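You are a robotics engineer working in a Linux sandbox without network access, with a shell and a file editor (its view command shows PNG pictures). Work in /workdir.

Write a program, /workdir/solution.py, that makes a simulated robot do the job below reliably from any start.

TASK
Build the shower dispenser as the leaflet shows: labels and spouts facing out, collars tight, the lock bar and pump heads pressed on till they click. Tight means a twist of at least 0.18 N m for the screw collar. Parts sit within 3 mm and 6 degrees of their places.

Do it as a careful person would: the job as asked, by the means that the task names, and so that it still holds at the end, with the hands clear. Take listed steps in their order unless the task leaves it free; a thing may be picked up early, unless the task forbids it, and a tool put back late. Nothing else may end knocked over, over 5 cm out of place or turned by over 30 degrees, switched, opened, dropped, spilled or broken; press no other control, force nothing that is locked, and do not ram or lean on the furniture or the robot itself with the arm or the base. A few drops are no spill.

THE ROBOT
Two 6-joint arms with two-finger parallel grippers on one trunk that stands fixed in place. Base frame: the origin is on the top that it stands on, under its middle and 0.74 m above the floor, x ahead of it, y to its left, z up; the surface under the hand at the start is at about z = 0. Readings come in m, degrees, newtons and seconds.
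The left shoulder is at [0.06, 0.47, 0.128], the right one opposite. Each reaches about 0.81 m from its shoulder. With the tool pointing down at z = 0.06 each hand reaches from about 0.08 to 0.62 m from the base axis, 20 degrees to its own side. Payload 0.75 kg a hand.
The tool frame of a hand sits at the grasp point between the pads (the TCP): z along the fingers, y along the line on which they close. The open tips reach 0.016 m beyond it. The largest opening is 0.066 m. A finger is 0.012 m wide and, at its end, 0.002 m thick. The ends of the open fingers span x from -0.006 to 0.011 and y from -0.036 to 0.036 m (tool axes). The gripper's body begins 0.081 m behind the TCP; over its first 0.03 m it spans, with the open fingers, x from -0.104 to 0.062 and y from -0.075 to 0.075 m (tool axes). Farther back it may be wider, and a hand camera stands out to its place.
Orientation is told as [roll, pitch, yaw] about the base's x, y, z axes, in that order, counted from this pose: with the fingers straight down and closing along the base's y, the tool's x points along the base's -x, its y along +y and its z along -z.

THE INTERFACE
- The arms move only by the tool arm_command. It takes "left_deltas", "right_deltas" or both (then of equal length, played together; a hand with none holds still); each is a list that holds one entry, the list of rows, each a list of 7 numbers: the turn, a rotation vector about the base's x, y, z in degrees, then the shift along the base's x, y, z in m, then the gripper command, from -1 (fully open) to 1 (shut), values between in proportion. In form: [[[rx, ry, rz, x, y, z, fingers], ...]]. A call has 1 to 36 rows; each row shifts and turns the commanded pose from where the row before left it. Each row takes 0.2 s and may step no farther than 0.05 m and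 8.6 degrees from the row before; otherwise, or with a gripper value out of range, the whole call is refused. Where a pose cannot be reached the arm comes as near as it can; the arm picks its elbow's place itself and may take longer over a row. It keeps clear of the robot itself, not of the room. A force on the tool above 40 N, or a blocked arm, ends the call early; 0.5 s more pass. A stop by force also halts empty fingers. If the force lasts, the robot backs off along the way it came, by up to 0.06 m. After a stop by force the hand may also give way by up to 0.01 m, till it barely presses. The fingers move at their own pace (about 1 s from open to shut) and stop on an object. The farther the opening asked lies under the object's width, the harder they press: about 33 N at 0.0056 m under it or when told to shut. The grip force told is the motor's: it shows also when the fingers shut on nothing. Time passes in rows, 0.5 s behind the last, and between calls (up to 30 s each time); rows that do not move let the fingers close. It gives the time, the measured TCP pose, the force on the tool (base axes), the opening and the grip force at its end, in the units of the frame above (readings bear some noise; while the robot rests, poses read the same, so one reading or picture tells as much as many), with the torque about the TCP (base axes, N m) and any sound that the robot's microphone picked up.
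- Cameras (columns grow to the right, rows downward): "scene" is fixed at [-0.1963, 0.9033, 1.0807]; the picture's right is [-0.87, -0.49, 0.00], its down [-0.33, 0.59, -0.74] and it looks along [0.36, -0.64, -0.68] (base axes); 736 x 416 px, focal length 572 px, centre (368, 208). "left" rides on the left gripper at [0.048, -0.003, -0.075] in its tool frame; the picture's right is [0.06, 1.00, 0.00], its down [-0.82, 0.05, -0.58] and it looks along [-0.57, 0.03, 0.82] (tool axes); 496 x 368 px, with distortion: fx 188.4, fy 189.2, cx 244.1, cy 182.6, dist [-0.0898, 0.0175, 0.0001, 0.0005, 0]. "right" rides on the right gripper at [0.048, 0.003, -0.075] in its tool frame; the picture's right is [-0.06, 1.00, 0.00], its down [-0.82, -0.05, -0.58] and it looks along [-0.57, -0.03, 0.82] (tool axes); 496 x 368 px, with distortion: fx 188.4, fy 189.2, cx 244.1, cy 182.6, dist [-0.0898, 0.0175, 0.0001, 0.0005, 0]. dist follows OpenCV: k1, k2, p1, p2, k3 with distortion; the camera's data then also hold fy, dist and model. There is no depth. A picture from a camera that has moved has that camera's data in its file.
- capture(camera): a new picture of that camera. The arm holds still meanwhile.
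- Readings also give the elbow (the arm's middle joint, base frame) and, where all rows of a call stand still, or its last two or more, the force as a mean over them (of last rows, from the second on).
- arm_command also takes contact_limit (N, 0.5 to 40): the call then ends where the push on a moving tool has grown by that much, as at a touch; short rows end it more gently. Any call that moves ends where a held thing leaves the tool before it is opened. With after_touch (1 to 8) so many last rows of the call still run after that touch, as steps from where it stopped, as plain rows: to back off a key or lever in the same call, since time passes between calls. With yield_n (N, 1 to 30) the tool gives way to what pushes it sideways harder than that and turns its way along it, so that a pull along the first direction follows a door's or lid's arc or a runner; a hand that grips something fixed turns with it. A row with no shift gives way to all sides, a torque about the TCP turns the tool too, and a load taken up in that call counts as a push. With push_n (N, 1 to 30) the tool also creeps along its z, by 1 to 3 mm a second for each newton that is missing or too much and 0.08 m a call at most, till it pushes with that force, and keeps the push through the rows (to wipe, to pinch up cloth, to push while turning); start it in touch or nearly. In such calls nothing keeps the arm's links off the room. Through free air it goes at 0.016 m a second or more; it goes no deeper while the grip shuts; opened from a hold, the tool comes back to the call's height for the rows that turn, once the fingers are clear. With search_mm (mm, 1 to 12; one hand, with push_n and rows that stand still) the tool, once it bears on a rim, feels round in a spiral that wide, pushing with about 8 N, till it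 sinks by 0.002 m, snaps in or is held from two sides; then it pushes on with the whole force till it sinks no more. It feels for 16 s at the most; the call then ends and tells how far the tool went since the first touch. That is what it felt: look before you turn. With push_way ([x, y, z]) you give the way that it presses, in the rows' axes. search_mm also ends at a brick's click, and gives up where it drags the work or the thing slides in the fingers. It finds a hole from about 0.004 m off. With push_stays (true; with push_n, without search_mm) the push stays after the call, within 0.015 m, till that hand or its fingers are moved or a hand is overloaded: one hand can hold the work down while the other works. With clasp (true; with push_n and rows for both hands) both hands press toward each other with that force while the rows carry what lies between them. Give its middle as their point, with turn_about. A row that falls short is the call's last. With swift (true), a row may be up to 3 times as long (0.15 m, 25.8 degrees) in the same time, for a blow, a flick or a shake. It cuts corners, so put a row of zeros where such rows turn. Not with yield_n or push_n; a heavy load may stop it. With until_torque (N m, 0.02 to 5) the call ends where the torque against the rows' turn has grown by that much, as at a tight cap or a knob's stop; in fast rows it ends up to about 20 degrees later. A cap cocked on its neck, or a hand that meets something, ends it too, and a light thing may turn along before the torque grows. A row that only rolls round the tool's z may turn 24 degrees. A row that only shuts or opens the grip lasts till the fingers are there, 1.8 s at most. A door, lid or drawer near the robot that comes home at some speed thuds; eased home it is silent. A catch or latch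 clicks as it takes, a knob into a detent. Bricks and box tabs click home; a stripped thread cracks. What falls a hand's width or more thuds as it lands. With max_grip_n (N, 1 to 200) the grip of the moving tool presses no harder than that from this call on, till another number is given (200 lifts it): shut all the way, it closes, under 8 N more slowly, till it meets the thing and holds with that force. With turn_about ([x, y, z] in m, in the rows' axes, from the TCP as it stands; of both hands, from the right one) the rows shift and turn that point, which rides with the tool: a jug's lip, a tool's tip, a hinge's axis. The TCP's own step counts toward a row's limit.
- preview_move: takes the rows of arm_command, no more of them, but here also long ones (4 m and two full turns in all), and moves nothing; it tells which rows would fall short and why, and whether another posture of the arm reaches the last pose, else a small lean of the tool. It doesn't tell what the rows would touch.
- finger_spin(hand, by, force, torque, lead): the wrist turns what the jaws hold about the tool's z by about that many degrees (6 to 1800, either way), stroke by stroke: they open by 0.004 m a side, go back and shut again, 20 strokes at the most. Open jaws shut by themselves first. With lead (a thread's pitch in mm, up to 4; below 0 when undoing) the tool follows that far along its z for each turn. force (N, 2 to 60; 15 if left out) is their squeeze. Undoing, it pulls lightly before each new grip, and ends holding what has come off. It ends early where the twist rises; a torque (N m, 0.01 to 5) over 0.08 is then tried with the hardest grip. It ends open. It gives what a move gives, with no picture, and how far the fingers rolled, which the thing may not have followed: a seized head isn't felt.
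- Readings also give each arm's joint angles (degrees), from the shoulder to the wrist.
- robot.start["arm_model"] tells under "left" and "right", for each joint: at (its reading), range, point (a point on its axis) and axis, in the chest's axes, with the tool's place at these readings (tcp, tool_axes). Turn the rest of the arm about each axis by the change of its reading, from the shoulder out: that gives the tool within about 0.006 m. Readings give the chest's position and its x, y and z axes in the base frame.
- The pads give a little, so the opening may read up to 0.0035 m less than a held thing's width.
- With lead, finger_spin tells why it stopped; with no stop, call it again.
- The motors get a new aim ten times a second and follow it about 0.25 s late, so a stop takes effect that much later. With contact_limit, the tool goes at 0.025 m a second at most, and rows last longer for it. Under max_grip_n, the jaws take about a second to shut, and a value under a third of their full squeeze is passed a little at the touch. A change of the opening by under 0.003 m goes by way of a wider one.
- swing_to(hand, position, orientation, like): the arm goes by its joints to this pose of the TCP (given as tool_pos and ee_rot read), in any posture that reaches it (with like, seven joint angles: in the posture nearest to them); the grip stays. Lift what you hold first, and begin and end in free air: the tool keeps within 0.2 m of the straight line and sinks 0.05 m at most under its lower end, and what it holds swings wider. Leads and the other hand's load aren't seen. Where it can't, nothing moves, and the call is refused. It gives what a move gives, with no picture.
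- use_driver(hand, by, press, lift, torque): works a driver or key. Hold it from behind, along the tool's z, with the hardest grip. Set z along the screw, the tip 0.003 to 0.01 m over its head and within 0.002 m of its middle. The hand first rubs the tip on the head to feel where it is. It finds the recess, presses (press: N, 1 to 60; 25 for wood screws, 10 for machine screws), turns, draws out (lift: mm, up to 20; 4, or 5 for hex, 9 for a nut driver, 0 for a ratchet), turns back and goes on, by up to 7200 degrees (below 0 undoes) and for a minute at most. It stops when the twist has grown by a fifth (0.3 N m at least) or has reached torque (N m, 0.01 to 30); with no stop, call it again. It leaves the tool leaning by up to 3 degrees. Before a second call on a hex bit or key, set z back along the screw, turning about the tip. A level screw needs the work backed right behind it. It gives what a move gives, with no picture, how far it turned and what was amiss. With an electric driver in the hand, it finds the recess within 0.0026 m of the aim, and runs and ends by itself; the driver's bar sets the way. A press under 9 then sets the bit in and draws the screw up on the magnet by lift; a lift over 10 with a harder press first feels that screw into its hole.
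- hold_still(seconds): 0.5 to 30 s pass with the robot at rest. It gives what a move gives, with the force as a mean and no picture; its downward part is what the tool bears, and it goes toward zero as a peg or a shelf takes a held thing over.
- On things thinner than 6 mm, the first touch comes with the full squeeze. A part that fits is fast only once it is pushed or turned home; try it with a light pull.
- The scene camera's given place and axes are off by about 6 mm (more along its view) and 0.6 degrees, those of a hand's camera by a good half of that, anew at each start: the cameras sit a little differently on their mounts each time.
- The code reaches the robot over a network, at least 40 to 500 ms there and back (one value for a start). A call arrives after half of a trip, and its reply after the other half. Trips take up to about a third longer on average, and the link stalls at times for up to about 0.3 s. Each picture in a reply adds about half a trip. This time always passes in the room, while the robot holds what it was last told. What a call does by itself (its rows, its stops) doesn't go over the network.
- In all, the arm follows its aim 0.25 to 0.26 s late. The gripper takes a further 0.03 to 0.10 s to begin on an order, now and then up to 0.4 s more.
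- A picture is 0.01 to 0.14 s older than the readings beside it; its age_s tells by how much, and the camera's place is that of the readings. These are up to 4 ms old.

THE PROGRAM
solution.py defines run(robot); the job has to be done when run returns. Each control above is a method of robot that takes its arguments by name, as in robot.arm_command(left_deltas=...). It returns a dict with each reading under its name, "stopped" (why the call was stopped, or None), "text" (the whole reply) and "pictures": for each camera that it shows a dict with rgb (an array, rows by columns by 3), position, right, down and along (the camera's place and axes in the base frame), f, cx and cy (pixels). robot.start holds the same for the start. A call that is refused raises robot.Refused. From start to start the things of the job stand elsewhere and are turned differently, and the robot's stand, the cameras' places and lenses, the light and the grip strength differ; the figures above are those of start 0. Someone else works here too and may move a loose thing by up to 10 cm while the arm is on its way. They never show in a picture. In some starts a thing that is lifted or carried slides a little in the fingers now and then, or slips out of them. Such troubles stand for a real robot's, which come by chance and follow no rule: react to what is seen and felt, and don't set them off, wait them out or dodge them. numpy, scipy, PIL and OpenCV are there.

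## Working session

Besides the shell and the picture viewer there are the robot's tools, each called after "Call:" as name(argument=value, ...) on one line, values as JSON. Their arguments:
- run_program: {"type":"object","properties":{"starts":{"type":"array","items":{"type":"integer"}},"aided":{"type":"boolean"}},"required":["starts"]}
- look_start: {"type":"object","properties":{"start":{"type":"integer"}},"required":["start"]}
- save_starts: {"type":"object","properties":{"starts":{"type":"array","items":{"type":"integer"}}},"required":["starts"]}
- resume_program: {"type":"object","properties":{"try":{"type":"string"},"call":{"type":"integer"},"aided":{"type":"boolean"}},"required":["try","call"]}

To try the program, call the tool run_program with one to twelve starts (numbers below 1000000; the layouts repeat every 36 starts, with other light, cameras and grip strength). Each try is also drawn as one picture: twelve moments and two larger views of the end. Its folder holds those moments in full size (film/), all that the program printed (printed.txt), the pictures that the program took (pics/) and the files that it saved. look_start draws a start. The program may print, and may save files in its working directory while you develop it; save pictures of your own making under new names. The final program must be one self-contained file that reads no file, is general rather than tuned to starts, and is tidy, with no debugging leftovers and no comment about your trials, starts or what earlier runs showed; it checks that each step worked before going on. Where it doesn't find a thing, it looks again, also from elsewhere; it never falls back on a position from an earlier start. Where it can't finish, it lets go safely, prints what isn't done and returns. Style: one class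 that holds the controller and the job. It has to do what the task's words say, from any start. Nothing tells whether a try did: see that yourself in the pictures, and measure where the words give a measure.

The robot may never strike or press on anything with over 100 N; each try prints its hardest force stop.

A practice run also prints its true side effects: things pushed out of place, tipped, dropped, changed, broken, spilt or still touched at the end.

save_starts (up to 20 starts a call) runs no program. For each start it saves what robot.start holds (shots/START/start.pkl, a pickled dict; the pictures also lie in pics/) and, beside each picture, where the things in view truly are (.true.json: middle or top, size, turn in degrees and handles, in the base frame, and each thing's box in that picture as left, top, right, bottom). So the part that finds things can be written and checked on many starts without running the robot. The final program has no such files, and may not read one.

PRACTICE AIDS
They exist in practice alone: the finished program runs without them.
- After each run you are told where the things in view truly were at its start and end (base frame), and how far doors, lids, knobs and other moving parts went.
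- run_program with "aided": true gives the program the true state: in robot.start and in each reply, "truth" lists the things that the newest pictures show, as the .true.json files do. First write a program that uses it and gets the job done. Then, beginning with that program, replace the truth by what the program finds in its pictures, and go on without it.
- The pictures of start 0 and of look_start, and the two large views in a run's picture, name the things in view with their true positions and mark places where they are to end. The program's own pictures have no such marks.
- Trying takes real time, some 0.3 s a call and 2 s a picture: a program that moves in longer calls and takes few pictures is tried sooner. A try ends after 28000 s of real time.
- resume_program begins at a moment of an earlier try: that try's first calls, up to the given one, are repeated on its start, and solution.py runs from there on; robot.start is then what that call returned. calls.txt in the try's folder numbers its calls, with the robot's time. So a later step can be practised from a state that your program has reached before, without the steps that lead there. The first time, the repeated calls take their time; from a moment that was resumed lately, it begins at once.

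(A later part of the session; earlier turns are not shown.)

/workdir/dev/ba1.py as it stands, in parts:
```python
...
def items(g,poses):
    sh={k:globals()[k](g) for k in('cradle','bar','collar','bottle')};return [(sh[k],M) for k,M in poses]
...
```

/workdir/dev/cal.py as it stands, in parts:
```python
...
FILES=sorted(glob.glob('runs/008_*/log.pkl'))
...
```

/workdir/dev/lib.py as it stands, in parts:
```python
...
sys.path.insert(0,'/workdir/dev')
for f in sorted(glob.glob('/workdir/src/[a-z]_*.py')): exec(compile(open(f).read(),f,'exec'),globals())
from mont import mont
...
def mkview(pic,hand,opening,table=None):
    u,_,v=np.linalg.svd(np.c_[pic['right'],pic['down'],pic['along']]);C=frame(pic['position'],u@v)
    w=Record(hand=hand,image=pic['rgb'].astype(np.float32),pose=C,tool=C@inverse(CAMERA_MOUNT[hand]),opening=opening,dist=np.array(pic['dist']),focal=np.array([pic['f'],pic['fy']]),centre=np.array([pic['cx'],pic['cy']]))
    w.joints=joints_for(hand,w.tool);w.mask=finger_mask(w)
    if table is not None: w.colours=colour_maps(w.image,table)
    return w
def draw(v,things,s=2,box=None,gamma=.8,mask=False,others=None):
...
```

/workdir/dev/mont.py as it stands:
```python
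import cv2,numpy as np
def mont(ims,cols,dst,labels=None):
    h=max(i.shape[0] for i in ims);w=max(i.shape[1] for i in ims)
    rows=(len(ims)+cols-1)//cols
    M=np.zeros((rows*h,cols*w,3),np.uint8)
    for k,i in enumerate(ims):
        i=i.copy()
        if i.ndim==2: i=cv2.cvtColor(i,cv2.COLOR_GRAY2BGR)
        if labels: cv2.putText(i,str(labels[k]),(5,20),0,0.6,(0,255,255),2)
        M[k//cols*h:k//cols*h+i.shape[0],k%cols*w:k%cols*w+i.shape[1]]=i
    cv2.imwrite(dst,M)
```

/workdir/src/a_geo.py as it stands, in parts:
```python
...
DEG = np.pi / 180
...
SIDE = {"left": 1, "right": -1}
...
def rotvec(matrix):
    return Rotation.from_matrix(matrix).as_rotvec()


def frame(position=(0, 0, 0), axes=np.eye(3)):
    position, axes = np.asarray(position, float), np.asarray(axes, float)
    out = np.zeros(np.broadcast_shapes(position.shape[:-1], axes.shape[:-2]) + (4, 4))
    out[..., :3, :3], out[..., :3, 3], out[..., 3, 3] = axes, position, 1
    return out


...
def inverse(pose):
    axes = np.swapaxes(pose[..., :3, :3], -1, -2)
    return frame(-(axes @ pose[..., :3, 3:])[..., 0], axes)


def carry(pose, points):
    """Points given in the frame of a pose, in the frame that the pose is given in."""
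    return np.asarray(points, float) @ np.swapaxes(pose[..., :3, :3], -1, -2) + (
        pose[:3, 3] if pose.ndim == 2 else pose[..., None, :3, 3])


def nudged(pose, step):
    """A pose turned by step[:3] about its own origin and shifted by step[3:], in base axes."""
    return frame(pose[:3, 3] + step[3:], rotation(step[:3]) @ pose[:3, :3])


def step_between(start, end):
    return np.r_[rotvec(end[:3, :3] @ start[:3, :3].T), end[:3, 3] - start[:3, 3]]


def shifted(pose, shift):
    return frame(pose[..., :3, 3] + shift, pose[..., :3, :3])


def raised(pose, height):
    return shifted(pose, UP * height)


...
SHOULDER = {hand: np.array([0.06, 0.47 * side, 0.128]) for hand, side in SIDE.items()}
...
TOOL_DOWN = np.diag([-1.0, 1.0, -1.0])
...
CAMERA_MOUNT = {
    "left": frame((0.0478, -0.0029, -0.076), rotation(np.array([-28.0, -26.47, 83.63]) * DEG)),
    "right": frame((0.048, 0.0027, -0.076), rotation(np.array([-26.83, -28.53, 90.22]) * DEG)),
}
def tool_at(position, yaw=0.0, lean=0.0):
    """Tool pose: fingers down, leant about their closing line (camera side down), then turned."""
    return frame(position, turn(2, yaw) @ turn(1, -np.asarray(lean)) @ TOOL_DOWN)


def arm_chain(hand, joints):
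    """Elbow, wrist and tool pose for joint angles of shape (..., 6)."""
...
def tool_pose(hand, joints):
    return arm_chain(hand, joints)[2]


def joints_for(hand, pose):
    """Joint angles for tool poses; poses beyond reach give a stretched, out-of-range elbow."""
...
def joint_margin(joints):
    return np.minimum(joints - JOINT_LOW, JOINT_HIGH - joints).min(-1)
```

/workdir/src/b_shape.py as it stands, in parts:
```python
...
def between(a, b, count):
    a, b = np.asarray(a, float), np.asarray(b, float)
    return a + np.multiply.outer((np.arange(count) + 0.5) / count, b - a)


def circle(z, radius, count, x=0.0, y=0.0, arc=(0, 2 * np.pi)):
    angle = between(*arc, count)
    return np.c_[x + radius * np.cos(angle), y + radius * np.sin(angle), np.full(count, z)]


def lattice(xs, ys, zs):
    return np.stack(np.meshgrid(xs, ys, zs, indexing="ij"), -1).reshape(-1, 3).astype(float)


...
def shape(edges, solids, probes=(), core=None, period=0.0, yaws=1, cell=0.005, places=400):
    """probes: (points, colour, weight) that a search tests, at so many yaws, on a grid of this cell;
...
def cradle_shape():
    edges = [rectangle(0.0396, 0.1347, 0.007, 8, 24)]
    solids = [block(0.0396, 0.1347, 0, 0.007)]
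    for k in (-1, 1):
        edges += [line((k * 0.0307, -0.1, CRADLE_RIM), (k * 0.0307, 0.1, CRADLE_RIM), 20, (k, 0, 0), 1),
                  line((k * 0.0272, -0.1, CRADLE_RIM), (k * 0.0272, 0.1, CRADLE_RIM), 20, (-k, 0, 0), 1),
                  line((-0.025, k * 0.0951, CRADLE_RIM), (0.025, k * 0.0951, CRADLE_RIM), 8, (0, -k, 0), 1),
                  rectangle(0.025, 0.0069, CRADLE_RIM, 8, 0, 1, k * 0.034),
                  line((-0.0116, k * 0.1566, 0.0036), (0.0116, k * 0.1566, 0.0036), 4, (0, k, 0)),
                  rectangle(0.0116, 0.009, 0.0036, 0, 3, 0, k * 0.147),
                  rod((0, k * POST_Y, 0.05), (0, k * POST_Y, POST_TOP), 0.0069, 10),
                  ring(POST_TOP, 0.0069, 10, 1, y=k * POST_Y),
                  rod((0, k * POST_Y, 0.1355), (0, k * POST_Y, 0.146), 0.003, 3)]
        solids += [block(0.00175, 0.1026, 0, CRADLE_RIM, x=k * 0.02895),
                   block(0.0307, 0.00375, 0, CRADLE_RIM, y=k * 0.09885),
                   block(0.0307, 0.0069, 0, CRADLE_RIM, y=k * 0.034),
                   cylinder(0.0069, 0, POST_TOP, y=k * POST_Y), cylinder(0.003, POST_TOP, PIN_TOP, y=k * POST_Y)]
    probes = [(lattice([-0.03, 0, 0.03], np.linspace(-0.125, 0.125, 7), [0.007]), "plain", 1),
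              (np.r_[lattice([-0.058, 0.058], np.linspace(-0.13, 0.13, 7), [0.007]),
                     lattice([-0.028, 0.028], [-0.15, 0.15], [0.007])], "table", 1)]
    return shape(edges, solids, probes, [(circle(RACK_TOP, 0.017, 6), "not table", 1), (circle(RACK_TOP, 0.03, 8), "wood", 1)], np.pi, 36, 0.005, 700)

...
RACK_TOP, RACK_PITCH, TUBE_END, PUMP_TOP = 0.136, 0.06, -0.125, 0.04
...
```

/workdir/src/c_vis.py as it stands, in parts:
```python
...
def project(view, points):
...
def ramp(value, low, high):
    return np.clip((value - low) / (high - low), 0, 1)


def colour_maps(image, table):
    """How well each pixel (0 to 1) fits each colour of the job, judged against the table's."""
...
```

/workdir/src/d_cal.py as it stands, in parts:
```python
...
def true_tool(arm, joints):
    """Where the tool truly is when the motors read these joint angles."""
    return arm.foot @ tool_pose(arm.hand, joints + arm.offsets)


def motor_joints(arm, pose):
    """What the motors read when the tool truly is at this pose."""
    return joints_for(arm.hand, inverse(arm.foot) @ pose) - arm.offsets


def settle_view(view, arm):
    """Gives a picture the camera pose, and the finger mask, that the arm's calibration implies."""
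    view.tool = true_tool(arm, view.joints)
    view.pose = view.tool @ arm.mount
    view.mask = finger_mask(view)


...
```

```bash
cd /workdir && python3 - <<'E'
s=open('src/b_shape.py').read()
s=s.replace('[(circle(RACK_TOP, 0.017, 6), "not table", 1), (circle(RACK_TOP, 0.03, 8), "wood", 1)], np.pi, 36, 0.005, 700','[(circle(RACK_TOP, 0.018, 6), "wood", 1), (circle(RACK_TOP, 0.006, 3), "pale", 1)], np.pi, 45, 0.004, 400')
open('src/b_shape.py','w').write(s)
s=open('dev/lib.py').read()
s=s.replace("for f in sorted(glob.glob('/workdir/src/[a-z]_*.py')): exec(compile(open(f).read(),f,'exec'),globals())","open('/workdir/v/all.py','w').write(SRC:=''.join(open(f).read() for f in sorted(glob.glob('/workdir/src/[a-z]_*.py'))));exec(compile(SRC,'/workdir/v/all.py','exec'),globals())")
open('dev/lib.py','w').write(s)
s=open('src/a_geo.py').read()
s+='''

def joint_slack(hand, joints):
    """By how much the joints' aim must lead them before they move down, and before they move up."""
    elbow, wrist, tool = arm_chain(hand, joints)
    load = 0.6 * wrist + 0.4 * tool[..., :3, 3]
    high = np.broadcast_to([0.17, -0.05, -0.05, 0.17, 0.27, 0.15], np.shape(joints))
    low = -np.array(high)
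    low[..., 1] = -3.7 * np.linalg.norm((load - SHOULDER[hand])[..., :2], axis=-1)
    low[..., 2] = -0.25 - 2.7 * np.linalg.norm((load - elbow)[..., :2], axis=-1)
    return low * DEG, high * DEG


def spaced(hand, corners, shift, angle):
    """Joint angles along straight lines between corners, in steps that move the tool no more than this."""
    dense = np.vstack([np.linspace(a, b, 24, endpoint=False) for a, b in zip(corners, corners[1:])] + [corners[-1]])
    poses = tool_pose(hand, dense)
    turns = np.linalg.norm(rotvec(poses[1:, :3, :3] @ np.swapaxes(poses[:-1, :3, :3], 1, 2)), axis=1)
    shifts = np.linalg.norm(np.diff(poses[:, :3, 3], axis=0), axis=1)
    length = np.r_[0, np.cumsum(np.maximum(shifts / shift, turns / angle) + 1e-9)]
    marks = np.linspace(0, length[-1], int(np.ceil(length[-1])) + 1)
    return np.stack([np.interp(marks, length, column) for column in dense.T], -1)
'''
open('src/a_geo.py','w').write(s)
E
cat > src/m_ctl.py <<'E'


# ------------------------------------------------------ controller and job

OPEN = 0.066


class DispenserBuilder:
    """Drives the two arms and builds the dispenser."""

    def __init__(self, robot):
        self.robot = robot
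        self.arms = {hand: Record(hand=hand, offsets=np.zeros(6), mount=CAMERA_MOUNT[hand], foot=np.eye(4), table=None,
                                  lead=np.zeros(6), asked=OPEN, held=None) for hand in SIDE}
        self.things, self.views, self.sounds = [], [], []
        self.note(robot.start)

    # -- readings

    def note(self, reading):
        """Takes in a reply's readings. Gives why the call was stopped, if it was."""
        self.reading = reading
        for hand, arm in self.arms.items():
            axes = Rotation.from_euler("xyz", reading[hand + "_ee_rot"], degrees=True).as_matrix() @ TOOL_DOWN
            arm.joints = joints_for(hand, frame(reading[hand + "_tool_pos"], axes))
            arm.opening, arm.force = reading[hand + "_opening"], np.array(reading[hand + "_force"])
        return reading.get("stopped")

    def tool(self, arm):
        return true_tool(arm, arm.joints)

    def picture(self, arm):
        shot = self.robot.capture(camera=arm.hand)["pictures"][arm.hand]
        left, _, right = np.linalg.svd(np.c_[shot["right"], shot["down"], shot["along"]])
        told = frame(shot["position"], left @ right) @ inverse(CAMERA_MOUNT[arm.hand])
        view = Record(hand=arm.hand, image=shot["rgb"].astype(np.float32), joints=joints_for(arm.hand, told),
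                      opening=arm.opening, dist=np.array(shot["dist"]), focal=np.array([shot["f"], shot["fy"]]),
                      centre=np.array([shot["cx"], shot["cy"]]))
        settle_view(view, arm)
        if arm.table is not None:
            view.colours = colour_maps(view.image, arm.table)
        return view

    # -- motion

    def follow(self, arm, path, rest=1, pressing=False, **options):
        """Runs the joints through a path, one row for each entry, leading them by their slack."""
        path = np.vstack([arm.joints, path])
        low, high = joint_slack(arm.hand, path)
        leads = [arm.lead]
        for step, below, above in zip(np.diff(path, axis=0), low[1:], high[1:]):
            leads.append(np.where(step > 0.02 * DEG, above, np.where(step < -0.02 * DEG, below, leads[-1])))
        aims = [path[0] + leads[0]]
        for k in range(1, len(path)):
            if np.abs(leads[k] - leads[k - 1])[:3].max() > 0.3 * DEG and k == 1:
                aims.append(path[0] + leads[1])
            aims.append(path[k] + leads[k])
        aims = np.vstack([aims[0]] + [spaced(arm.hand, pair, 0.047, 8.3 * DEG)[1:] for pair in zip(aims, aims[1:])])
        poses = tool_pose(arm.hand, aims)
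        steps = [step_between(a, b) for a, b in zip(poses, poses[1:])] + [np.zeros(6)] * rest
        stopped = self.send(arm, steps, **options)
        arm.lead = aims[-1] - arm.joints
        if stopped:
            arm.lead = np.zeros(6)
        elif not pressing:
            moved = np.abs(arm.joints - path[0]) > 0.3 * DEG
            arm.lead = np.where(moved, leads[-1], np.clip(arm.lead, low[-1], high[-1]))
        return stopped

    def send(self, arm, steps, **options):
        """Sends steps of the commanded pose, with the fingers at the opening last asked for."""
        rows = [[*(step[:3] / DEG).tolist(), *step[3:].tolist(), float(np.clip(1 - 2 * arm.asked / OPEN, -1, 1))]
                for step in steps]
        for first in range(0, len(rows), 36):
            stopped = self.note(self.robot.arm_command(**{arm.hand + "_deltas": [rows[first:first + 36]]}, **options))
            if stopped:
                return stopped
        return None

    def glide(self, arm, pose, pace=0.012, **options):
        """Moves the tool straight to a pose, so many metres in each row."""
        start = self.tool(arm)
        step = step_between(start, pose)
        rows = int(np.ceil(max(np.linalg.norm(step[3:]) / pace, np.linalg.norm(step[:3]) / (5 * DEG), 1)))
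        poses = np.array([nudged(start, step * (k + 1) / rows) for k in range(rows)])
        return self.follow(arm, motor_joints(arm, poses), **options)

    def settle(self, arm, pose, point=(0, 0, 0), within=0.0006, tries=6):
        """Brings a point of the tool to where this pose would put it, mainly by the smoothest joints."""
        weights = 1 / np.array([DEG, DEG, DEG, 0.0002, 0.0002, 0.001])
        damping = 1 / (np.array([1.0, 0.25, 0.3, 1.5, 1.0, 3.0]) * DEG)
        for attempt in range(tries + 1):
            now = self.tool(arm) @ frame(point)
            error = step_between(now, pose @ frame(point))
            off = np.linalg.norm(error[3:5])
            if attempt == tries or (off < within and abs(error[5]) < 0.002 and np.linalg.norm(error[:3]) < 1.2 * DEG):
                return off
            slope = np.array([step_between(now, true_tool(arm, arm.joints + 1e-5 * one) @ frame(point)) / 1e-5
                              for one in np.eye(6)]).T * weights[:, None]
            free = np.ones(6, bool)
            for _ in range(2):
                change = np.zeros(6)
                change[free] = np.linalg.solve(slope[:, free].T @ slope[:, free] + np.diag(damping[free] ** 2),
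                                               slope[:, free].T @ (error * weights))
                free &= np.abs(change) > np.array([0.03, 0.12, 0.12, 0.05, 0.05, 0.2]) * DEG
            self.follow(arm, [arm.joints + change])
E
cat > dev/mk.py <<'E'
import glob,sys
s=''.join(open(f).read() for f in sorted(glob.glob('/workdir/src/[a-z]_*.py')))
for f in sys.argv[1:]: s+='\n\n'+open(f).read()
open('/workdir/solution.py','w').write(s);compile(s,'solution.py','exec');print(len(s.splitlines()),'lines')
E
cat > dev/ex5.py <<'E'
import pickle,time
def run(robot):
    np.set_printoptions(suppress=True,linewidth=200,precision=1)
    B=DispenserBuilder(robot);L,R=B.arms.values();log=[];pics=[];rng=np.random.default_rng(0)
    f0=B.follow
    def follow(arm,path,**k):
        q0=arm.joints.copy();l0=arm.lead.copy();r=f0(arm,path,**k);log.append(dict(h=arm.hand,q0=q0,l0=l0,path=np.array(path),q=arm.joints.copy(),l=arm.lead.copy(),stop=r,tag=tag));return r
    B.follow=follow;tag='go'
    def go(a,P): 
        q=joints_for(a.hand,P)
        if joint_margin(q)<0: print('out',q/DEG);return
        B.follow(a,spaced(a.hand,[a.joints,q],.036,7*DEG)[1:])
    for a in (L,R): s=SIDE[a.hand];go(a,tool_at((.3,.42*s,.27),-90*DEG*s))
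    go(L,tool_at((.27,.16,.36),-90*DEG,45*DEG))
    for yaw,lean in((90,0),(0,0),(180,0),(135,0),(90,50)):
        go(R,tool_at((.27,-.1,.25),yaw*DEG,lean*DEG));v=B.picture(L);pics.append((v,R.joints.copy(),R.opening))
    R.asked=0;go(R,tool_at((.27,-.1,.25),90*DEG,0));B.send(R,[np.zeros(6)]*4);pics.append((B.picture(L),R.joints.copy(),R.opening));R.asked=OPEN
    for a in (R,L):
        s=SIDE[a.hand];go(a,tool_at((.3,.42*s,.27),-90*DEG*s))
    res=[]
    for a in (R,L):
        s=SIDE[a.hand]
        for k in range(8):
            P=tool_at((rng.uniform(.22,.33),s*rng.uniform(0,.3),.27),-s*rng.uniform(30,100)*DEG,rng.uniform(15,35)*DEG)
            tag='go';go(a,raised(P,.02));tag='glide';B.glide(a,P);e0=step_between(B.tool(a),P)[3:]*1e3;n=len(log);tag='settle';off=B.settle(a,P,within=.0005)
            n=len(log)-n;tag='down';S=B.tool(a);B.glide(a,raised(S,-.025),.006);e1=step_between(B.tool(a),raised(S,-.025))[3:]*1e3
            res.append((*e0,n,off*1e3,*e1))
        tag='go';go(a,tool_at((.3,.42*s,.27),-90*DEG*s))
    res=np.array(res);print('rms',np.sqrt((res**2).mean(0)),'mean',res.mean(0),'n',res[:,3],'off',res[:,4]);print(B.reading['text'],list(B.reading))
    pickle.dump((log,pics),open('log.pkl','wb'))
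E
python3 dev/mk.py dev/ex5.py
```

```text
939 lines
```

Call:
run_program(starts=[3,8], aided=true)

```text
start 3: the program ran to its end; ended at 205 s after 135 calls; force stops 0; side effects: none; picture: runs/009_start3/film.png
truly, at the start (base frame, m): orange dispenser bottle middle [0.322, 0.157, 0.071], turned 119.0 degrees; dip tube pump middle [0.345, -0.18, 0.094], turned -90.0 degrees; white dispenser bottle middle [0.343, 0.443, 0.071], turned 60.0 degrees; dip tube pump middle [0.345, -0.24, 0.094], turned -90.0 degrees; green dispenser bottle middle [0.282, 0.306, 0.071], turned -179.0 degrees; dip tube pump middle [0.345, -0.3, 0.094], turned -90.0 degrees; screw collar middle [0.371, 0.049, 0.009], turned -33.0 degrees; pump head middle [0.206, -0.383, 0.011], turned -86.0 degrees; screw collar middle [0.086, 0.01, 0.009], turned -86.0 degrees; pump head middle [0.448, -0.205, 0.011], turned -127.0 degrees; screw collar middle [0.356, -0.054, 0.009], turned 127.0 degrees; pump head middle [0.123, -0.101, 0.011], turned 22.0 degrees; lock bar middle [0.057, 0.231, 0.003], turned 170.0 degrees; leaflet middle [0.601, 0.013, 0.133], turned -88.0 degrees
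truly, at the end (base frame, m): orange dispenser bottle middle [0.322, 0.157, 0.071], turned 119.0 degrees; dip tube pump middle [0.345, -0.18, 0.094], turned -90.0 degrees; white dispenser bottle middle [0.343, 0.443, 0.071], turned 60.0 degrees; dip tube pump middle [0.345, -0.24, 0.094], turned -90.0 degrees; green dispenser bottle middle [0.282, 0.306, 0.071], turned -179.0 degrees; dip tube pump middle [0.345, -0.3, 0.094], turned -90.0 degrees; screw collar middle [0.371, 0.049, 0.009], turned -33.0 degrees; pump head middle [0.206, -0.383, 0.011], turned -86.0 degrees; screw collar middle [0.086, 0.01, 0.009], turned -86.0 degrees; pump head middle [0.448, -0.205, 0.011], turned -127.0 degrees; screw collar middle [0.356, -0.054, 0.009], turned 127.0 degrees; pump head middle [0.123, -0.101, 0.011], turned 22.0 degrees; lock bar middle [0.057, 0.231, 0.003], turned 170.0 degrees
rms [1.6 1.1 1.3 4.8 1.2 0.9 0.7 1.6] mean [-0.6  0.1 -0.   4.2  0.9 -0.3 -0.  -0.3] n [6. 6. 2. 6. 6. 6. 1. 4. 6. 2. 6. 6. 6. 4. 0. 0.] off [2.6 0.8 0.2 2.4 1.3 2.  0.2 0.3 0.5 0.4 0.9 0.5 1.3 0.3 0.3 0.1]
clock: 205.1
left_tool_pos: [0.2985, 0.4197, 0.2693]
left_ee_rot: [0.1, 0.0, -89.8]
left_force: [4.6, -0.4, 1.3]
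left_torque: [0.01, -0.09, 0.04]
left_opening: 0.066
left_grip_force: 0.0
left_joint angles: [11.9, -21.4, 0.0, 103.7, 0.0, 97.6, -77.9]
left_elbow: [0.0069, 0.4811, 0.431]
right_tool_pos: [0.2983, -0.4227, 0.2688]
right_ee_rot: [0.0, 0.6, 89.4]
right_force: [0.8, -0.1, 0.6]
right_torque: [0.01, 0.03, 0.0]
right_opening: 0.0659
right_grip_force: 0.0
right_joint angles: [11.7, -21.4, 0.0, 103.8, -0.6, 97.8, -77.8]
right_elbow: [0.0089, -0.48, 0.4278]
left joints allow a turn about the tool's z of: [90.0, -250.0]
chest position: [0.0001, -0.0, 0.1281]
chest axes: [[1.0, 0.0, 0.0], [0.0, 1.0, 0.0], [0.0, 0.0, 1.0]] ['stopped', 'text', 'clock', 'left_tool_pos', 'left_ee_rot', 'left_force', 'left_torque', 'left_opening', 'left_grip_force', 'left_joint angles', 'left_elbow', 'right_tool_pos', 'right_ee_rot', 'right_force', 'right_torque', 'right_opening', 'right_grip_force', 'right_joint angles', 'right_elbow', "left joints allow a turn about the tool's z of", 'chest position', 'chest axes', 'truth', 'pictures']

start 8: the program ran to its end; ended at 260 s after 137 calls; force stops 0; side effects: none; picture: runs/009_start8/film.png
truly, at the start (base frame, m): orange dispenser bottle middle [0.108, 0.047, 0.071], turned 75.0 degrees; dip tube pump middle [0.345, -0.28, 0.094], turned -90.0 degrees; white dispenser bottle middle [0.377, 0.092, 0.071], turned -38.0 degrees; dip tube pump middle [0.345, -0.34, 0.094], turned -90.0 degrees; green dispenser bottle middle [0.112, -0.081, 0.071], turned -74.0 degrees; dip tube pump middle [0.345, -0.4, 0.094], turned -90.0 degrees; screw collar middle [0.215, -0.321, 0.009], turned -86.0 degrees; pump head middle [0.2, -0.234, 0.011], turned 87.0 degrees; screw collar middle [0.427, -0.284, 0.009], turned 61.0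 degrees; pump head middle [0.362, -0.075, 0.011], turned 180.0 degrees; screw collar middle [0.293, -0.502, 0.009], turned 175.0 degrees; pump head middle [0.365, -0.197, 0.011], turned 103.0 degrees; lock bar middle [0.149, 0.249, 0.015], turned -99.0 degrees; leaflet middle [0.605, -0.109, 0.133], turned -87.0 degrees
truly, at the end (base frame, m): orange dispenser bottle middle [0.108, 0.047, 0.071], turned 75.0 degrees; dip tube pump middle [0.345, -0.28, 0.094], turned -90.0 degrees; white dispenser bottle middle [0.377, 0.092, 0.071], turned -38.0 degrees; dip tube pump middle [0.345, -0.34, 0.094], turned -90.0 degrees; green dispenser bottle middle [0.112, -0.081, 0.071], turned -74.0 degrees; dip tube pump middle [0.345, -0.4, 0.094], turned -90.0 degrees; screw collar middle [0.215, -0.321, 0.009], turned -86.0 degrees; pump head middle [0.2, -0.234, 0.011], turned 87.0 degrees; screw collar middle [0.427, -0.284, 0.009], turned 61.0 degrees; pump head middle [0.362, -0.075, 0.011], turned 180.0 degrees; screw collar middle [0.293, -0.502, 0.009], turned 175.0 degrees; pump head middle [0.365, -0.197, 0.011], turned 103.0 degrees; lock bar middle [0.149, 0.249, 0.015], turned -99.0 degrees
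rms [1.  1.1 1.5 4.8 1.3 0.8 0.6 1.6] mean [ 0.1  0.1  0.3  4.3  1.  -0.1  0.1 -0.7] n [6. 6. 2. 6. 6. 6. 3. 6. 6. 0. 3. 2. 1. 6. 6. 4.] off [1.9 1.1 0.3 0.8 2.  0.5 0.2 1.7 1.8 0.3 0.3 0.4 0.4 2.2 2.3 0.4]
clock: 260.2
left_tool_pos: [0.2996, 0.4214, 0.2703]
left_ee_rot: [-0.1, 0.1, -90.0]
left_force: [4.6, -1.5, 3.0]
left_torque: [0.01, -0.2, 0.02]
left_opening: 0.066
left_grip_force: 0.1
left_joint angles: [11.5, -21.1, 0.0, 103.3, -0.1, 97.9, -78.5]
left_elbow: [0.0088, 0.481, 0.4288]
right_tool_pos: [0.2976, -0.4204, 0.2698]
right_ee_rot: [0.4, 0.4, 89.9]
right_force: [0.6, 0.8, 0.5]
right_torque: [0.01, 0.02, -0.01]
right_opening: 0.0653
right_grip_force: 0.2
right_joint angles: [12.0, -21.2, 0.0, 103.4, -0.3, 98.2, -78.1]
right_elbow: [0.0074, -0.4798, 0.4289]
left joints allow a turn about the tool's z of: [90.0, -250.0]
chest position: [0.0, -0.0001, 0.1279]
chest axes: [[1.0, 0.0, 0.0], [0.0, 1.0, 0.0], [0.0, 0.0, 1.0]] ['stopped', 'text', 'clock', 'left_tool_pos', 'left_ee_rot', 'left_force', 'left_torque', 'left_opening', 'left_grip_force', 'left_joint angles', 'left_elbow', 'right_tool_pos', 'right_ee_rot', 'right_force', 'right_torque', 'right_opening', 'right_grip_force', 'right_joint angles', 'right_elbow', "left joints allow a turn about the tool's z of", 'chest position', 'chest axes', 'truth', 'pictures']
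```

```bash
cd /workdir && cat > dev/t.py <<'E'
from lib import *
log,pics=pickle.load(open('runs/009_start3/log.pkl','rb'))
k=0
for l in log[12:]:
    if l['tag'] in('settle','glide'):
        k+=1
        if k>30: break
        dq=l['path'][-1]-l['q0'];lo,hi=joint_slack(l['h'],l['path'][-1]);nl=np.where(dq>.02*DEG,hi,np.where(dq<-.02*DEG,lo,l['l0']))
        print(l['tag'][0],'want',dq/DEG,'daim',(dq+nl-l['l0'])/DEG,'got',(l['q']-l['q0'])/DEG)
E
python3 dev/t.py | sed 's/  */ /g'
```

```text
g want [-0.15 -0.57 4.59 -0.31 -3.63 1. ] daim [-0.49 -2.08 5.62 -0.31 -3.63 1. ] got [-0.66 -0.72 4.49 0. -3.41 0.99]
s want [ 0.38 0.17 0. 0. -0.15 0. ] daim [ 0.72 1.69 0. 0. -0.15 0. ] got [ 0.7 0.76 -0.06 -0.26 0.03 0.4 ]
s want [-0.1 -0.3 -0.21 -0.24 0.25 -0.28] daim [-0.44 -1.82 -1.26 -0.5 0.79 -0.58] got [-0.3 -0.62 -0.57 -0.27 0.53 -0.43]
s want [ 0.07 0.27 0.24 0.32 -0.25 0. ] daim [ 0.41 1.79 1.29 0.63 -0.79 0. ] got [ 0.12 0.4 0.68 0.3 -0.67 -0.15]
s want [ 0. -0.21 -0.15 -0.09 0.16 0. ] daim [ 0. -1.73 -1.2 -0.43 0.7 0. ] got [ 0.14 -0.58 -0.5 -0.39 0.37 -0.08]
s want [-0.16 0.31 0.27 0.35 -0.2 0.2 ] daim [-0.31 1.83 1.32 0.69 -0.74 0.27] got [-0.09 0.56 0.58 0.62 -0.46 0.41]
s want [-0.02 -0.23 -0.17 -0.38 0.17 0. ] daim [-0.02 -1.75 -1.22 -0.72 0.71 0. ] got [-0.16 0.05 -0.84 -0.79 0.67 -0.31]
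g want [-0.16 -0.09 4.05 0.65 -3.67 -1.88] daim [-0.16 -0.09 4.05 0.65 -3.67 -1.88] got [-0.22 -0.29 4.07 0.56 -3.45 -2.13]
s want [ 0.12 0. 0. 0. -0.4 0.36] daim [ 0.41 0. 0. 0. -0.4 0.66] got [ 0.11 0.03 0.11 0.07 -0.69 0.29]
s want [0. 0. 0. 0. 0.22 0. ] daim [0. 0. 0. 0. 0.76 0. ] got [ 0.32 -0.07 0.13 -0.07 0.33 0.27]
s want [-0.28 0. 0. 0. -0.28 0. ] daim [-0.62 0. 0. 0. -0.82 0. ] got [-0.78 0.01 -0.03 0.38 -0.17 -0.26]
s want [ 0.32 0. 0. -0.08 0. -0.17] daim [ 0.66 0. 0. -0.42 0. -0.46] got [ 0.5 0.05 -0.1 -0.51 -0.07 -0.36]
s want [0. 0. 0. 0.11 0.13 0.39] daim [0. 0. 0. 0.45 0.59 0.69] got [ 0.05 -0.05 0.12 0.11 0.22 0.33]
s want [-0.08 0. 0. 0.06 -0.22 0. ] daim [-0.37 0. 0. 0.07 -0.67 0. ] got [-0.08 0.02 -0.09 0.17 -0.35 0.51]
g want [ 0.21 -0.7 4.82 -0.18 -4.38 -0.88] daim [ 0.21 -1.64 5.85 -0.18 -4.92 -0.88] got [ 0.48 -0.57 4.66 -0.45 -4.46 -0.69]
s want [-0.13 0. 0. 0.06 0.27 0. ] daim [-0.47 0. 0. 0.4 0.81 0. ] got [-0.03 -0.15 0.28 0.02 0.23 -0.06]
s want [-0.25 0. 0. 0.26 -0.27 0. ] daim [-0.25 0. 0. 0.26 -0.81 0. ] got [-0.12 -0.06 0.05 0.06 -0.42 0.07]
g want [-0.07 -1.73 6.44 -0.19 -4.54 -0.53] daim [-0.41 -3.49 7.46 -0.19 -5.08 -0.83] got [-0.48 -1.46 5.7 0.04 -4.08 -0.51]
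s want [ 0.47 0. 0. -0.39 0.15 0. ] daim [ 0.81 0. 0. -0.39 0.69 0. ] got [ 0.71 -0.07 0.18 -0.51 0.44 -0.09]
s want [-0.17 0. 0. -0.07 -0.44 0. ] daim [-0.51 0. 0. -0.07 -0.98 0. ] got [-0.35 -0.1 0.14 -0.1 -0.83 -0.05]
s want [0.19 0. 0. 0.03 0.24 0. ] daim [0.53 0. 0. 0.35 0.78 0. ] got [ 0.48 -0.19 0.38 -0.02 0.34 0.05]
s want [-0.26 0. 0. -0.03 -0.46 0. ] daim [-0.6 0. 0. -0.37 -1. 0. ] got [-0.44 0.03 -0.14 -0.12 -0.37 -0.02]
s want [0.2 0. 0. 0.03 0. 0. ] daim [0.54 0. 0. 0.29 0. 0. ] got [ 0.19 -0.13 0.29 0.23 -0.71 -0.03]
s want [-0.02 0. 0. -0.1 0.46 0. ] daim [-0.36 0. 0. -0.25 1. 0. ] got [-0.09 0.01 -0.06 -0.01 1.23 -0.09]
g want [ 0.33 -0.24 4.48 -0.12 -3.9 0.05] daim [ 0.67 -0.24 4.48 -0.12 -3.9 0.05] got [ 0.78 -0.45 4.96 -0.26 -4.31 0.4 ]
s want [-0.31 0. 0. -0.15 -0.19 0. ] daim [-0.65 0. 0. -0.29 -0.19 0. ] got [-0.74 -0.14 0.15 -0. -0.12 -0.22]
s want [ 0.3 0. 0. 0.13 -0.31 0. ] daim [ 0.64 0. 0. 0.47 -0.31 0. ] got [ 0.88 0.02 -0.05 -0.37 -0.38 0.48]
s want [-0.39 0. 0. 0.08 0.12 -0.25] daim [-0.73 0. 0. 0.08 0.66 -0.55] got [-0.75 -0.02 0.05 0.26 0.07 -0.87]
s want [0.16 0. 0. 0.24 0. 0.24] daim [0.5 0. 0. 0.42 0. 0.54] got [ 0.4 -0.02 0.02 0.19 0.11 0.66]
s want [-0.18 0. 0. -0.06 -0.16 -0.28] daim [-0.52 0. 0. -0.4 -0.59 -0.58] got [-0.41 -0. 0. 0.11 0. -0.51]
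```

```bash
cd /workdir && cat > dev/t.py <<'E'
from cal import *
def pose_of(r,h): return frame(r[h+'_tool_pos'],Rotation.from_euler('xyz',r[h+'_ee_rot'],degrees=True).as_matrix()@TOOL_DOWN)
for f in FILES[:3]:
    L=pickle.load(open(f,'rb'))[0];D=[];J=[]
    for l in L:
        h=l['cam'];v=mkview(l['pic'],h,.066);P=pose_of(l['r'],h);d=step_between(P,v.tool);D.append(np.r_[d[:3]/DEG,d[3:]*1e3])
        q=np.array(l['r'][h+'_joint angles'])[[0,1,3,4,5,6]]*([-1,1,1,-1,1,-1] if h=='left' else 1);J.append(q-joints_for(h,P)/DEG)
    print(np.std(D[:13],0),np.std(J[:13],0),np.std(D[13:],0),np.std(J[13:],0))
rows=[]
for s in(3,8):
  log,pics=pickle.load(open(f'runs/009_start{s}/log.pkl','rb'))
  for l in log:
    if l['tag']=='settle':
        dq=l['path'][-1]-l['q0'];lo,hi=joint_slack(l['h'],l['path'][-1]);nl=np.where(dq>.02*DEG,hi,np.where(dq<-.02*DEG,lo,l['l0']))
        rows.append(np.array([dq,dq+nl-l['l0'],l['q']-l['q0']])/DEG)
R=np.array(rows)
for j in range(6):
    w,a,g=R[:,:,j].T;z=abs(a)<1e-9;A=np.c_[w,a-w][~z];c=np.linalg.lstsq(A,g[~z],rcond=None)[0]
    print(j,'zero n',z.sum(),'std',g[z].std().round(2),'coef',c,'res',(g[~z]-A@c).std().round(2),'lag1',np.corrcoef((g-np.c_[w,a-w]@c)[1:],(g-np.c_[w,a-w]@c)[:-1])[0,1].round(2))
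E
python3 dev/t.py; head -c 1500 runs/009_start3/calls.txt
```

```text
[0.09 0.06 0.05 0.36 0.28 0.23] [0.02 0.05 0.09 0.05 0.08 0.05] [0.03 0.04 0.04 0.27 0.36 0.24] [0.03 0.04 0.07 0.05 0.06 0.05]
[0.06 0.05 0.03 0.26 0.16 0.15] [0.04 0.04 0.07 0.07 0.07 0.05] [0.03 0.04 0.03 0.28 0.35 0.14] [0.05 0.06 0.09 0.05 0.07 0.03]
[0.07 0.05 0.02 0.19 0.25 0.27] [0.03 0.04 0.06 0.05 0.03 0.05] [0.04 0.05 0.04 0.23 0.22 0.2 ] [0.03 0.04 0.08 0.05 0.06 0.04]
0 zero n 23 std 0.11 coef [1.4  0.23] res 0.17 lag1 -0.2
1 zero n 109 std 0.08 coef [0.08 0.23] res 0.18 lag1 0.07
2 zero n 110 std 0.13 coef [3.23 0.03] res 0.26 lag1 -0.1
3 zero n 39 std 0.16 coef [1.18 0.21] res 0.22 lag1 -0.27
4 zero n 17 std 0.27 coef [1.11 0.32] res 0.24 lag1 -0.3
5 zero n 97 std 0.25 coef [1.2  0.56] res 0.21 lag1 -0.26
1 3.6 s arm_command
2 7.2 s arm_command
3 9.8 s arm_command
4 12.8 s arm_command
5 12.8 s capture
6 16.4 s arm_command
7 16.5 s capture
8 22.6 s arm_command
9 22.7 s capture
10 25.1 s arm_command
11 25.2 s capture
12 28.2 s arm_command
13 28.3 s capture
14 30.9 s arm_command
15 32.3 s arm_command
16 32.4 s capture
17 35.4 s arm_command
18 38.0 s arm_command
19 41.2 s arm_command
20 42.6 s arm_command
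21 43.7 s arm_command
22 44.9 s arm_command
23 46.1 s arm_command
24 47.3 s arm_command
25 48.5 s arm_command
26 49.6 s arm_command
27 51.6 s arm_command
28 53.9 s arm_command
29 55.1 s arm_command
30 56.1 s arm_command
31 57.0 s arm_command
32 58.2 s arm_command
33 59.4 s arm_command
34 60.4 s arm_command
35 61.4 s arm_command
36 63.2 s arm_command
37 65.0 s arm_command
38 66.3 s arm_command
39 67.5 s arm_command
40 68.5 s arm_command
41 70.5 s arm_command
42 73.3 s arm_command
43 74.7 s arm_command
44 75.8 s arm_command
45 77.0 s arm_command
46 78.2 s arm_command
47 79.4 s arm_command
48 80.6 s arm_command
49 81.8 s arm_command
50 83.7 s arm_command
51 85.5 s arm_command
52 86.9 s arm_command
53 88.1 s arm_command
54 89.3 s arm_command
55 90.4 s arm_command
56 91.6 s arm_command
57 92.8 s arm_command
58 94.0 s arm_command
59 95.8 s arm_command
60 97.8 s arm_command
61 99.1 s arm_command
62 100.3 s arm_command
63 101.5 s arm_command
64 102.5 s arm_command
65 103.7 s arm_command
66 104.8 s arm_command
67 106.0 s arm_command
68 108.0 s arm_command
69 109.8 s arm_command
70 111.2 s
```

```bash
cd /workdir && cat > dev/ex6.py <<'E'
import pickle,time
def run(robot):
    np.set_printoptions(suppress=True,linewidth=200,precision=1)
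    B=DispenserBuilder(robot);L,R=B.arms.values();a=R
    B.follow(a,spaced(a.hand,[a.joints,joints_for(a.hand,tool_at((.3,-.15,.25),70*DEG,10*DEG))],.036,7*DEG)[1:])
    def seq(tag,steps,n=8,**k):
        P=[B.tool(a)]
        for i in range(n): B.send(a,[np.array(s,float)/1e3 for s in steps],**k);P.append(B.tool(a))
        D=np.array([step_between(P[0],p) for p in P[1:]])*1e3;print(tag,'x',D[:,3],'y',D[:,4],'z',D[:,5])
    Z=[0]*6
    seq('zero',[Z],5);seq('tiny',[[0,0,0,.01,0,0]]);seq('tiny5',[[0,0,0,.01,0,0]]*5);seq('x+.5',[[0,0,0,.5,0,0]],12);seq('x-.5',[[0,0,0,-.5,0,0]],12)
    seq('x+.5 z',[[0,0,0,.5,0,0],Z,Z],12);seq('x-.5 cl',[[0,0,0,-.5,0,0]],12,contact_limit=20)
    seq('z-2',[[0,0,0,0,0,-2]],12);seq('z+2',[[0,0,0,0,0,2]],12);seq('y+.5',[[0,0,0,0,.5,0]],12)
E
python3 dev/mk.py dev/ex6.py
cat > dev/t.py <<'E'
from lib import *
log,pics=pickle.load(open('runs/009_start3/log.pkl','rb'))
ims=[]
for v,q,o in pics:
    im=draw(v,[],2,(100,0,400,260),.5);T=tool_pose('right',q)
    box=lattice([-.104,.062],[-.075,.075],[-.111,-.081])
    for i,j in zip(*np.triu_indices(8,1)):
        if (box[i]!=box[j]).sum()==1:
            u=(project(v,carry(T,between(box[i],box[j],20)))-(100,0))*2;cv2.polylines(im,[u.astype(np.int32)],False,(0,0,255))
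    u=(project(v,carry(T,np.array([[0,0,0],[.048,0,-.075],[0,0,-.2]])))-(100,0))*2
    for p in u: cv2.circle(im,tuple(p.astype(int)),3,(0,255,0),-1)
    ims.append(im)
mont(ims,3,'v/a.png')
E
python3 dev/t.py
```

```text
922 lines
```

Call:
run_program(starts=[3], aided=true)

```text
start 3: the program ran to its end; ended at 96 s after 106 calls; force stops 0; side effects: none; picture: runs/010_start3/film.png
truly, at the start (base frame, m): orange dispenser bottle middle [0.322, 0.157, 0.071], turned 119.0 degrees; dip tube pump middle [0.345, -0.18, 0.094], turned -90.0 degrees; white dispenser bottle middle [0.343, 0.443, 0.071], turned 60.0 degrees; dip tube pump middle [0.345, -0.24, 0.094], turned -90.0 degrees; green dispenser bottle middle [0.282, 0.306, 0.071], turned -179.0 degrees; dip tube pump middle [0.345, -0.3, 0.094], turned -90.0 degrees; screw collar middle [0.371, 0.049, 0.009], turned -33.0 degrees; pump head middle [0.206, -0.383, 0.011], turned -86.0 degrees; screw collar middle [0.086, 0.01, 0.009], turned -86.0 degrees; pump head middle [0.448, -0.205, 0.011], turned -127.0 degrees; screw collar middle [0.356, -0.054, 0.009], turned 127.0 degrees; pump head middle [0.123, -0.101, 0.011], turned 22.0 degrees; lock bar middle [0.057, 0.231, 0.003], turned 170.0 degrees; leaflet middle [0.601, 0.013, 0.133], turned -88.0 degrees
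truly, at the end (base frame, m): orange dispenser bottle middle [0.322, 0.157, 0.071], turned 119.0 degrees; dip tube pump middle [0.345, -0.18, 0.094], turned -90.0 degrees; white dispenser bottle middle [0.343, 0.443, 0.071], turned 60.0 degrees; dip tube pump middle [0.345, -0.24, 0.094], turned -90.0 degrees; green dispenser bottle middle [0.282, 0.306, 0.071], turned -179.0 degrees; dip tube pump middle [0.345, -0.3, 0.094], turned -90.0 degrees; screw collar middle [0.371, 0.049, 0.009], turned -33.0 degrees; pump head middle [0.206, -0.383, 0.011], turned -86.0 degrees; screw collar middle [0.086, 0.01, 0.009], turned -86.0 degrees; pump head middle [0.448, -0.205, 0.011], turned -127.0 degrees; screw collar middle [0.356, -0.054, 0.009], turned 127.0 degrees; pump head middle [0.123, -0.101, 0.011], turned 22.0 degrees; lock bar middle [0.057, 0.231, 0.003], turned 170.0 degrees; leaflet middle [0.601, 0.013, 0.133], turned -88.0 degrees
zero x [-0.1 -0.2 -0.2 -0.3 -0.4] y [-0.  -0.1 -0.2 -0.2 -0.2] z [ 0. -0.  0.  0.  0.]
tiny x [-0.  -0.1 -0.1 -0.3 -0.3 -0.4 -0.4 -0.5] y [-0.1 -0.1 -0.2 -0.3 -0.3 -0.4 -0.4 -0.4] z [ 0.  -0.   0.   0.2  0.2  0.2  0.2  0.3]
tiny5 x [ 0.  -0.1 -0.2 -0.3 -0.3 -0.3 -0.3 -0.4] y [-0.1 -0.1 -0.2 -0.2 -0.3 -0.4 -0.4 -0.5] z [0.1 0.1 0.2 0.3 0.4 0.5 0.6 0.7]
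x+.5 x [0.  0.  0.  0.7 1.7 1.7 1.7 2.7 2.7 2.8 2.9 3.5] y [ 0.   0.   0.  -0.3 -1.  -1.  -0.8 -1.4 -1.3 -1.2 -1.1 -0.4] z [0.  0.1 0.2 0.1 0.6 0.7 1.1 1.5 1.7 1.8 2.  3.1]
x-.5 x [-0.   0.1  0.1  0.1  0.1  0.1 -0.4 -0.5 -1.2 -1.2 -1.8 -2.7] y [-0.   0.1  0.1  0.1  0.1  0.1  0.4  0.4  0.7  0.7  1.2  1.8] z [ 0.1  0.2  0.2  0.2  0.1  0.1  0.  -0.1 -0.2 -0.2 -0.1 -0.5]
x+.5 z x [-0.1 -0.1  0.2  0.7  0.7  1.3  1.8  1.8  2.6  2.6  3.5  3.6] y [ 0.  -0.1 -0.4 -0.8 -0.8 -1.5 -1.8 -1.7 -2.3 -2.3 -2.7 -2.6] z [-0.  -0.1 -0.2 -0.1 -0.2 -0.3 -0.3 -0.2 -0.1 -0.   0.1  0.2]
x-.5 cl x [ 0.   0.   0.  -0.4 -0.4 -0.5 -1.1 -1.9 -2.  -2.7 -2.8 -3.1] y [0.1 0.1 0.1 0.4 0.4 0.4 0.7 1.5 1.5 1.8 1.7 1.6] z [ 0.1  0.2  0.2  0.2  0.1  0.1 -0.   0.1 -0.  -0.  -0.3 -2. ]
z-2 x [-0.1 -0.5 -0.2 -0.3 -0.6 -0.3 -0.5 -0.9 -0.4 -0.9 -0.8 -0.9] y [0.2 0.5 0.7 0.5 0.3 0.8 0.4 0.3 0.7 0.1 0.2 0.2] z [ -2.1  -4.6  -6.1  -8.8 -10.6 -11.8 -14.4 -16.5 -17.7 -20.9 -22.6 -24. ]
z+2 x [ 0.  -0.7 -1.1 -1.1 -0.9 -1.  -1.  -1.2 -1.1 -1.3 -1.1 -1.2] y [ 0.  -1.1 -1.4 -1.5 -1.2 -1.1 -1.  -1.2 -1.1 -1.4 -1.2 -1.2] z [ 0.   0.2  0.6  2.4  4.9  6.9 10.4 11.9 14.9 16.8 19.6 22. ]
y+.5 x [-0.   0.2 -0.8 -0.3 -0.3 -0.2 -0.7 -0.7 -0.6 -0.7 -0.6 -0.9] y [0.1 0.2 0.8 1.1 1.2 1.2 1.6 1.8 1.8 3.4 3.5 4. ] z [0.5 0.8 1.  2.  2.2 2.4 2.7 2.9 3.  3.9 3.9 4.3]
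```

View /workdir/v/a.png

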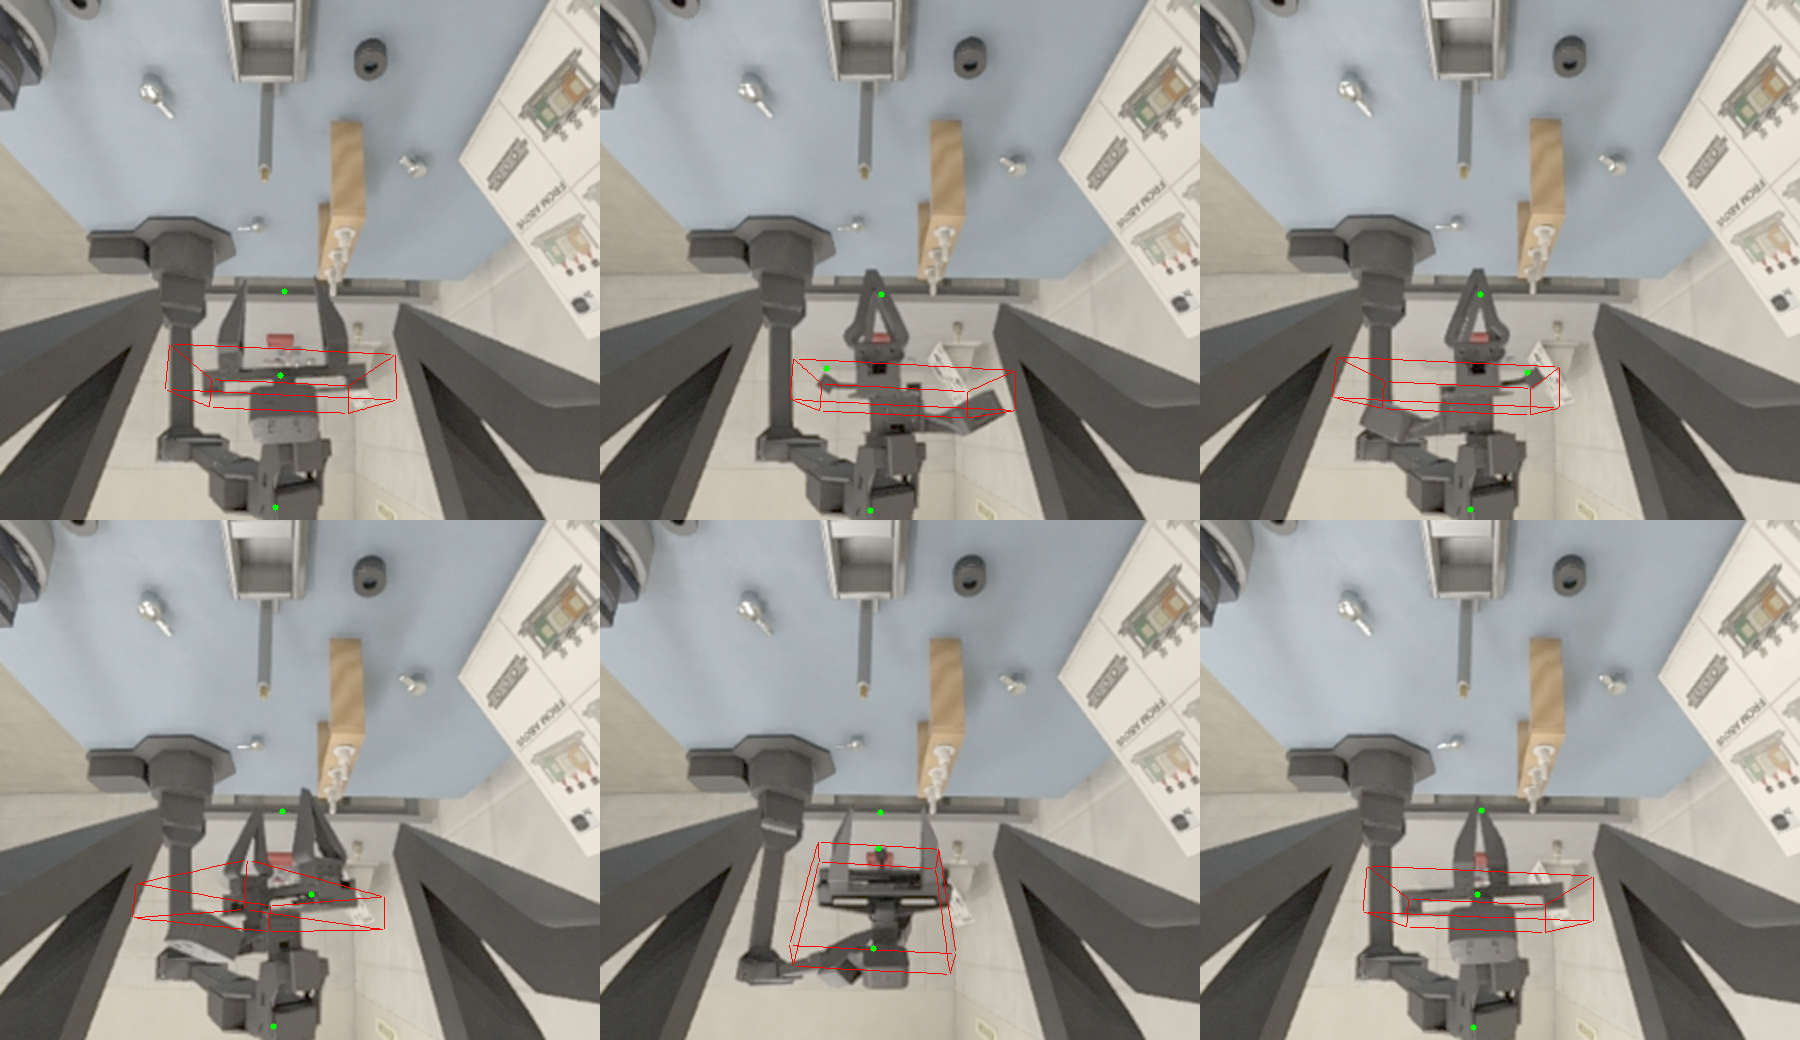

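```bash
cd /workdir && cat > dev/ex7.py <<'E'
import pickle,time
def run(robot):
    np.set_printoptions(suppress=True,linewidth=200,precision=1)
    B=DispenserBuilder(robot);L,R=B.arms.values();rng=np.random.default_rng(int(robot.start['left_tool_pos'][0]*1e4))
    def go(a,P): B.follow(a,spaced(a.hand,[a.joints,joints_for(a.hand,P)],.036,7*DEG)[1:])
    for a in (L,R): s=SIDE[a.hand];go(a,tool_at((.3,.42*s,.27),-90*DEG*s))
    def settle(arm,pose,rows,gain,frac,damp,sink):
        weights = 1 / np.array([DEG, DEG, DEG, 0.0002, 0.0002, 0.001 if not sink else .0003]);damping = 1 / (np.array(damp) * DEG);offs=[]
        for attempt in range(5):
            now=B.tool(arm);error=step_between(now,pose);offs.append(np.linalg.norm(error[3:5])*1e3)
            if attempt==4: break
            if sink: error[5]=-sink/gain
            elif offs[-1]<.4: continue
            slope = np.array([step_between(now, true_tool(arm, arm.joints + 1e-5 * one)) / 1e-5 for one in np.eye(6)]).T * weights[:, None]
            change=gain*np.linalg.solve(slope.T@slope+np.diag(damping**2),slope.T@(error*weights))
            low,high=joint_slack(arm.hand,arm.joints);edge=np.where(change>0,high,low);take=(edge-arm.lead)*frac*ramp(abs(change),.03*DEG,.1*DEG)
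            q0=arm.joints.copy();a0=q0+arm.lead;a1=a0+change+take
            st=step_between(tool_pose(arm.hand,a0),tool_pose(arm.hand,a1));B.send(arm,[st/rows]*rows+[np.zeros(6)])
            arm.lead=np.clip(a1-arm.joints,low,high)
        return offs
    D1=[1,.25,.3,1.5,1,3];D2=[.3,.05,.05,1.5,1,3];D3=[1,3,3,1.5,3,3]
    variants=[(1,.7,.5,D1,0),(4,.7,.5,D1,0),(4,.9,.8,D1,0),(2,.8,0,D1,0),(3,.8,.4,D2,0),(2,.7,.5,D3,.003),(2,.8,0,D3,.003)];res={i:[] for i in range(len(variants))}
    for a in (R,L):
        s=SIDE[a.hand]
        for k in range(21):
            P=tool_at((rng.uniform(.22,.33),s*rng.uniform(0.05,.3),.25),-s*rng.uniform(30,100)*DEG,rng.uniform(5,30)*DEG)
            go(a,raised(P,.02));B.glide(a,P);P=shifted(P,np.r_[rng.normal(0,.001,2),0]);res[k%7].append(settle(a,P,*variants[k%7]))
        go(a,tool_at((.3,.42*s,.27),-90*DEG*s))
    pickle.dump((variants,res),open('log.pkl','wb'))
E
python3 dev/mk.py dev/ex7.py
```

```text
938 lines
```

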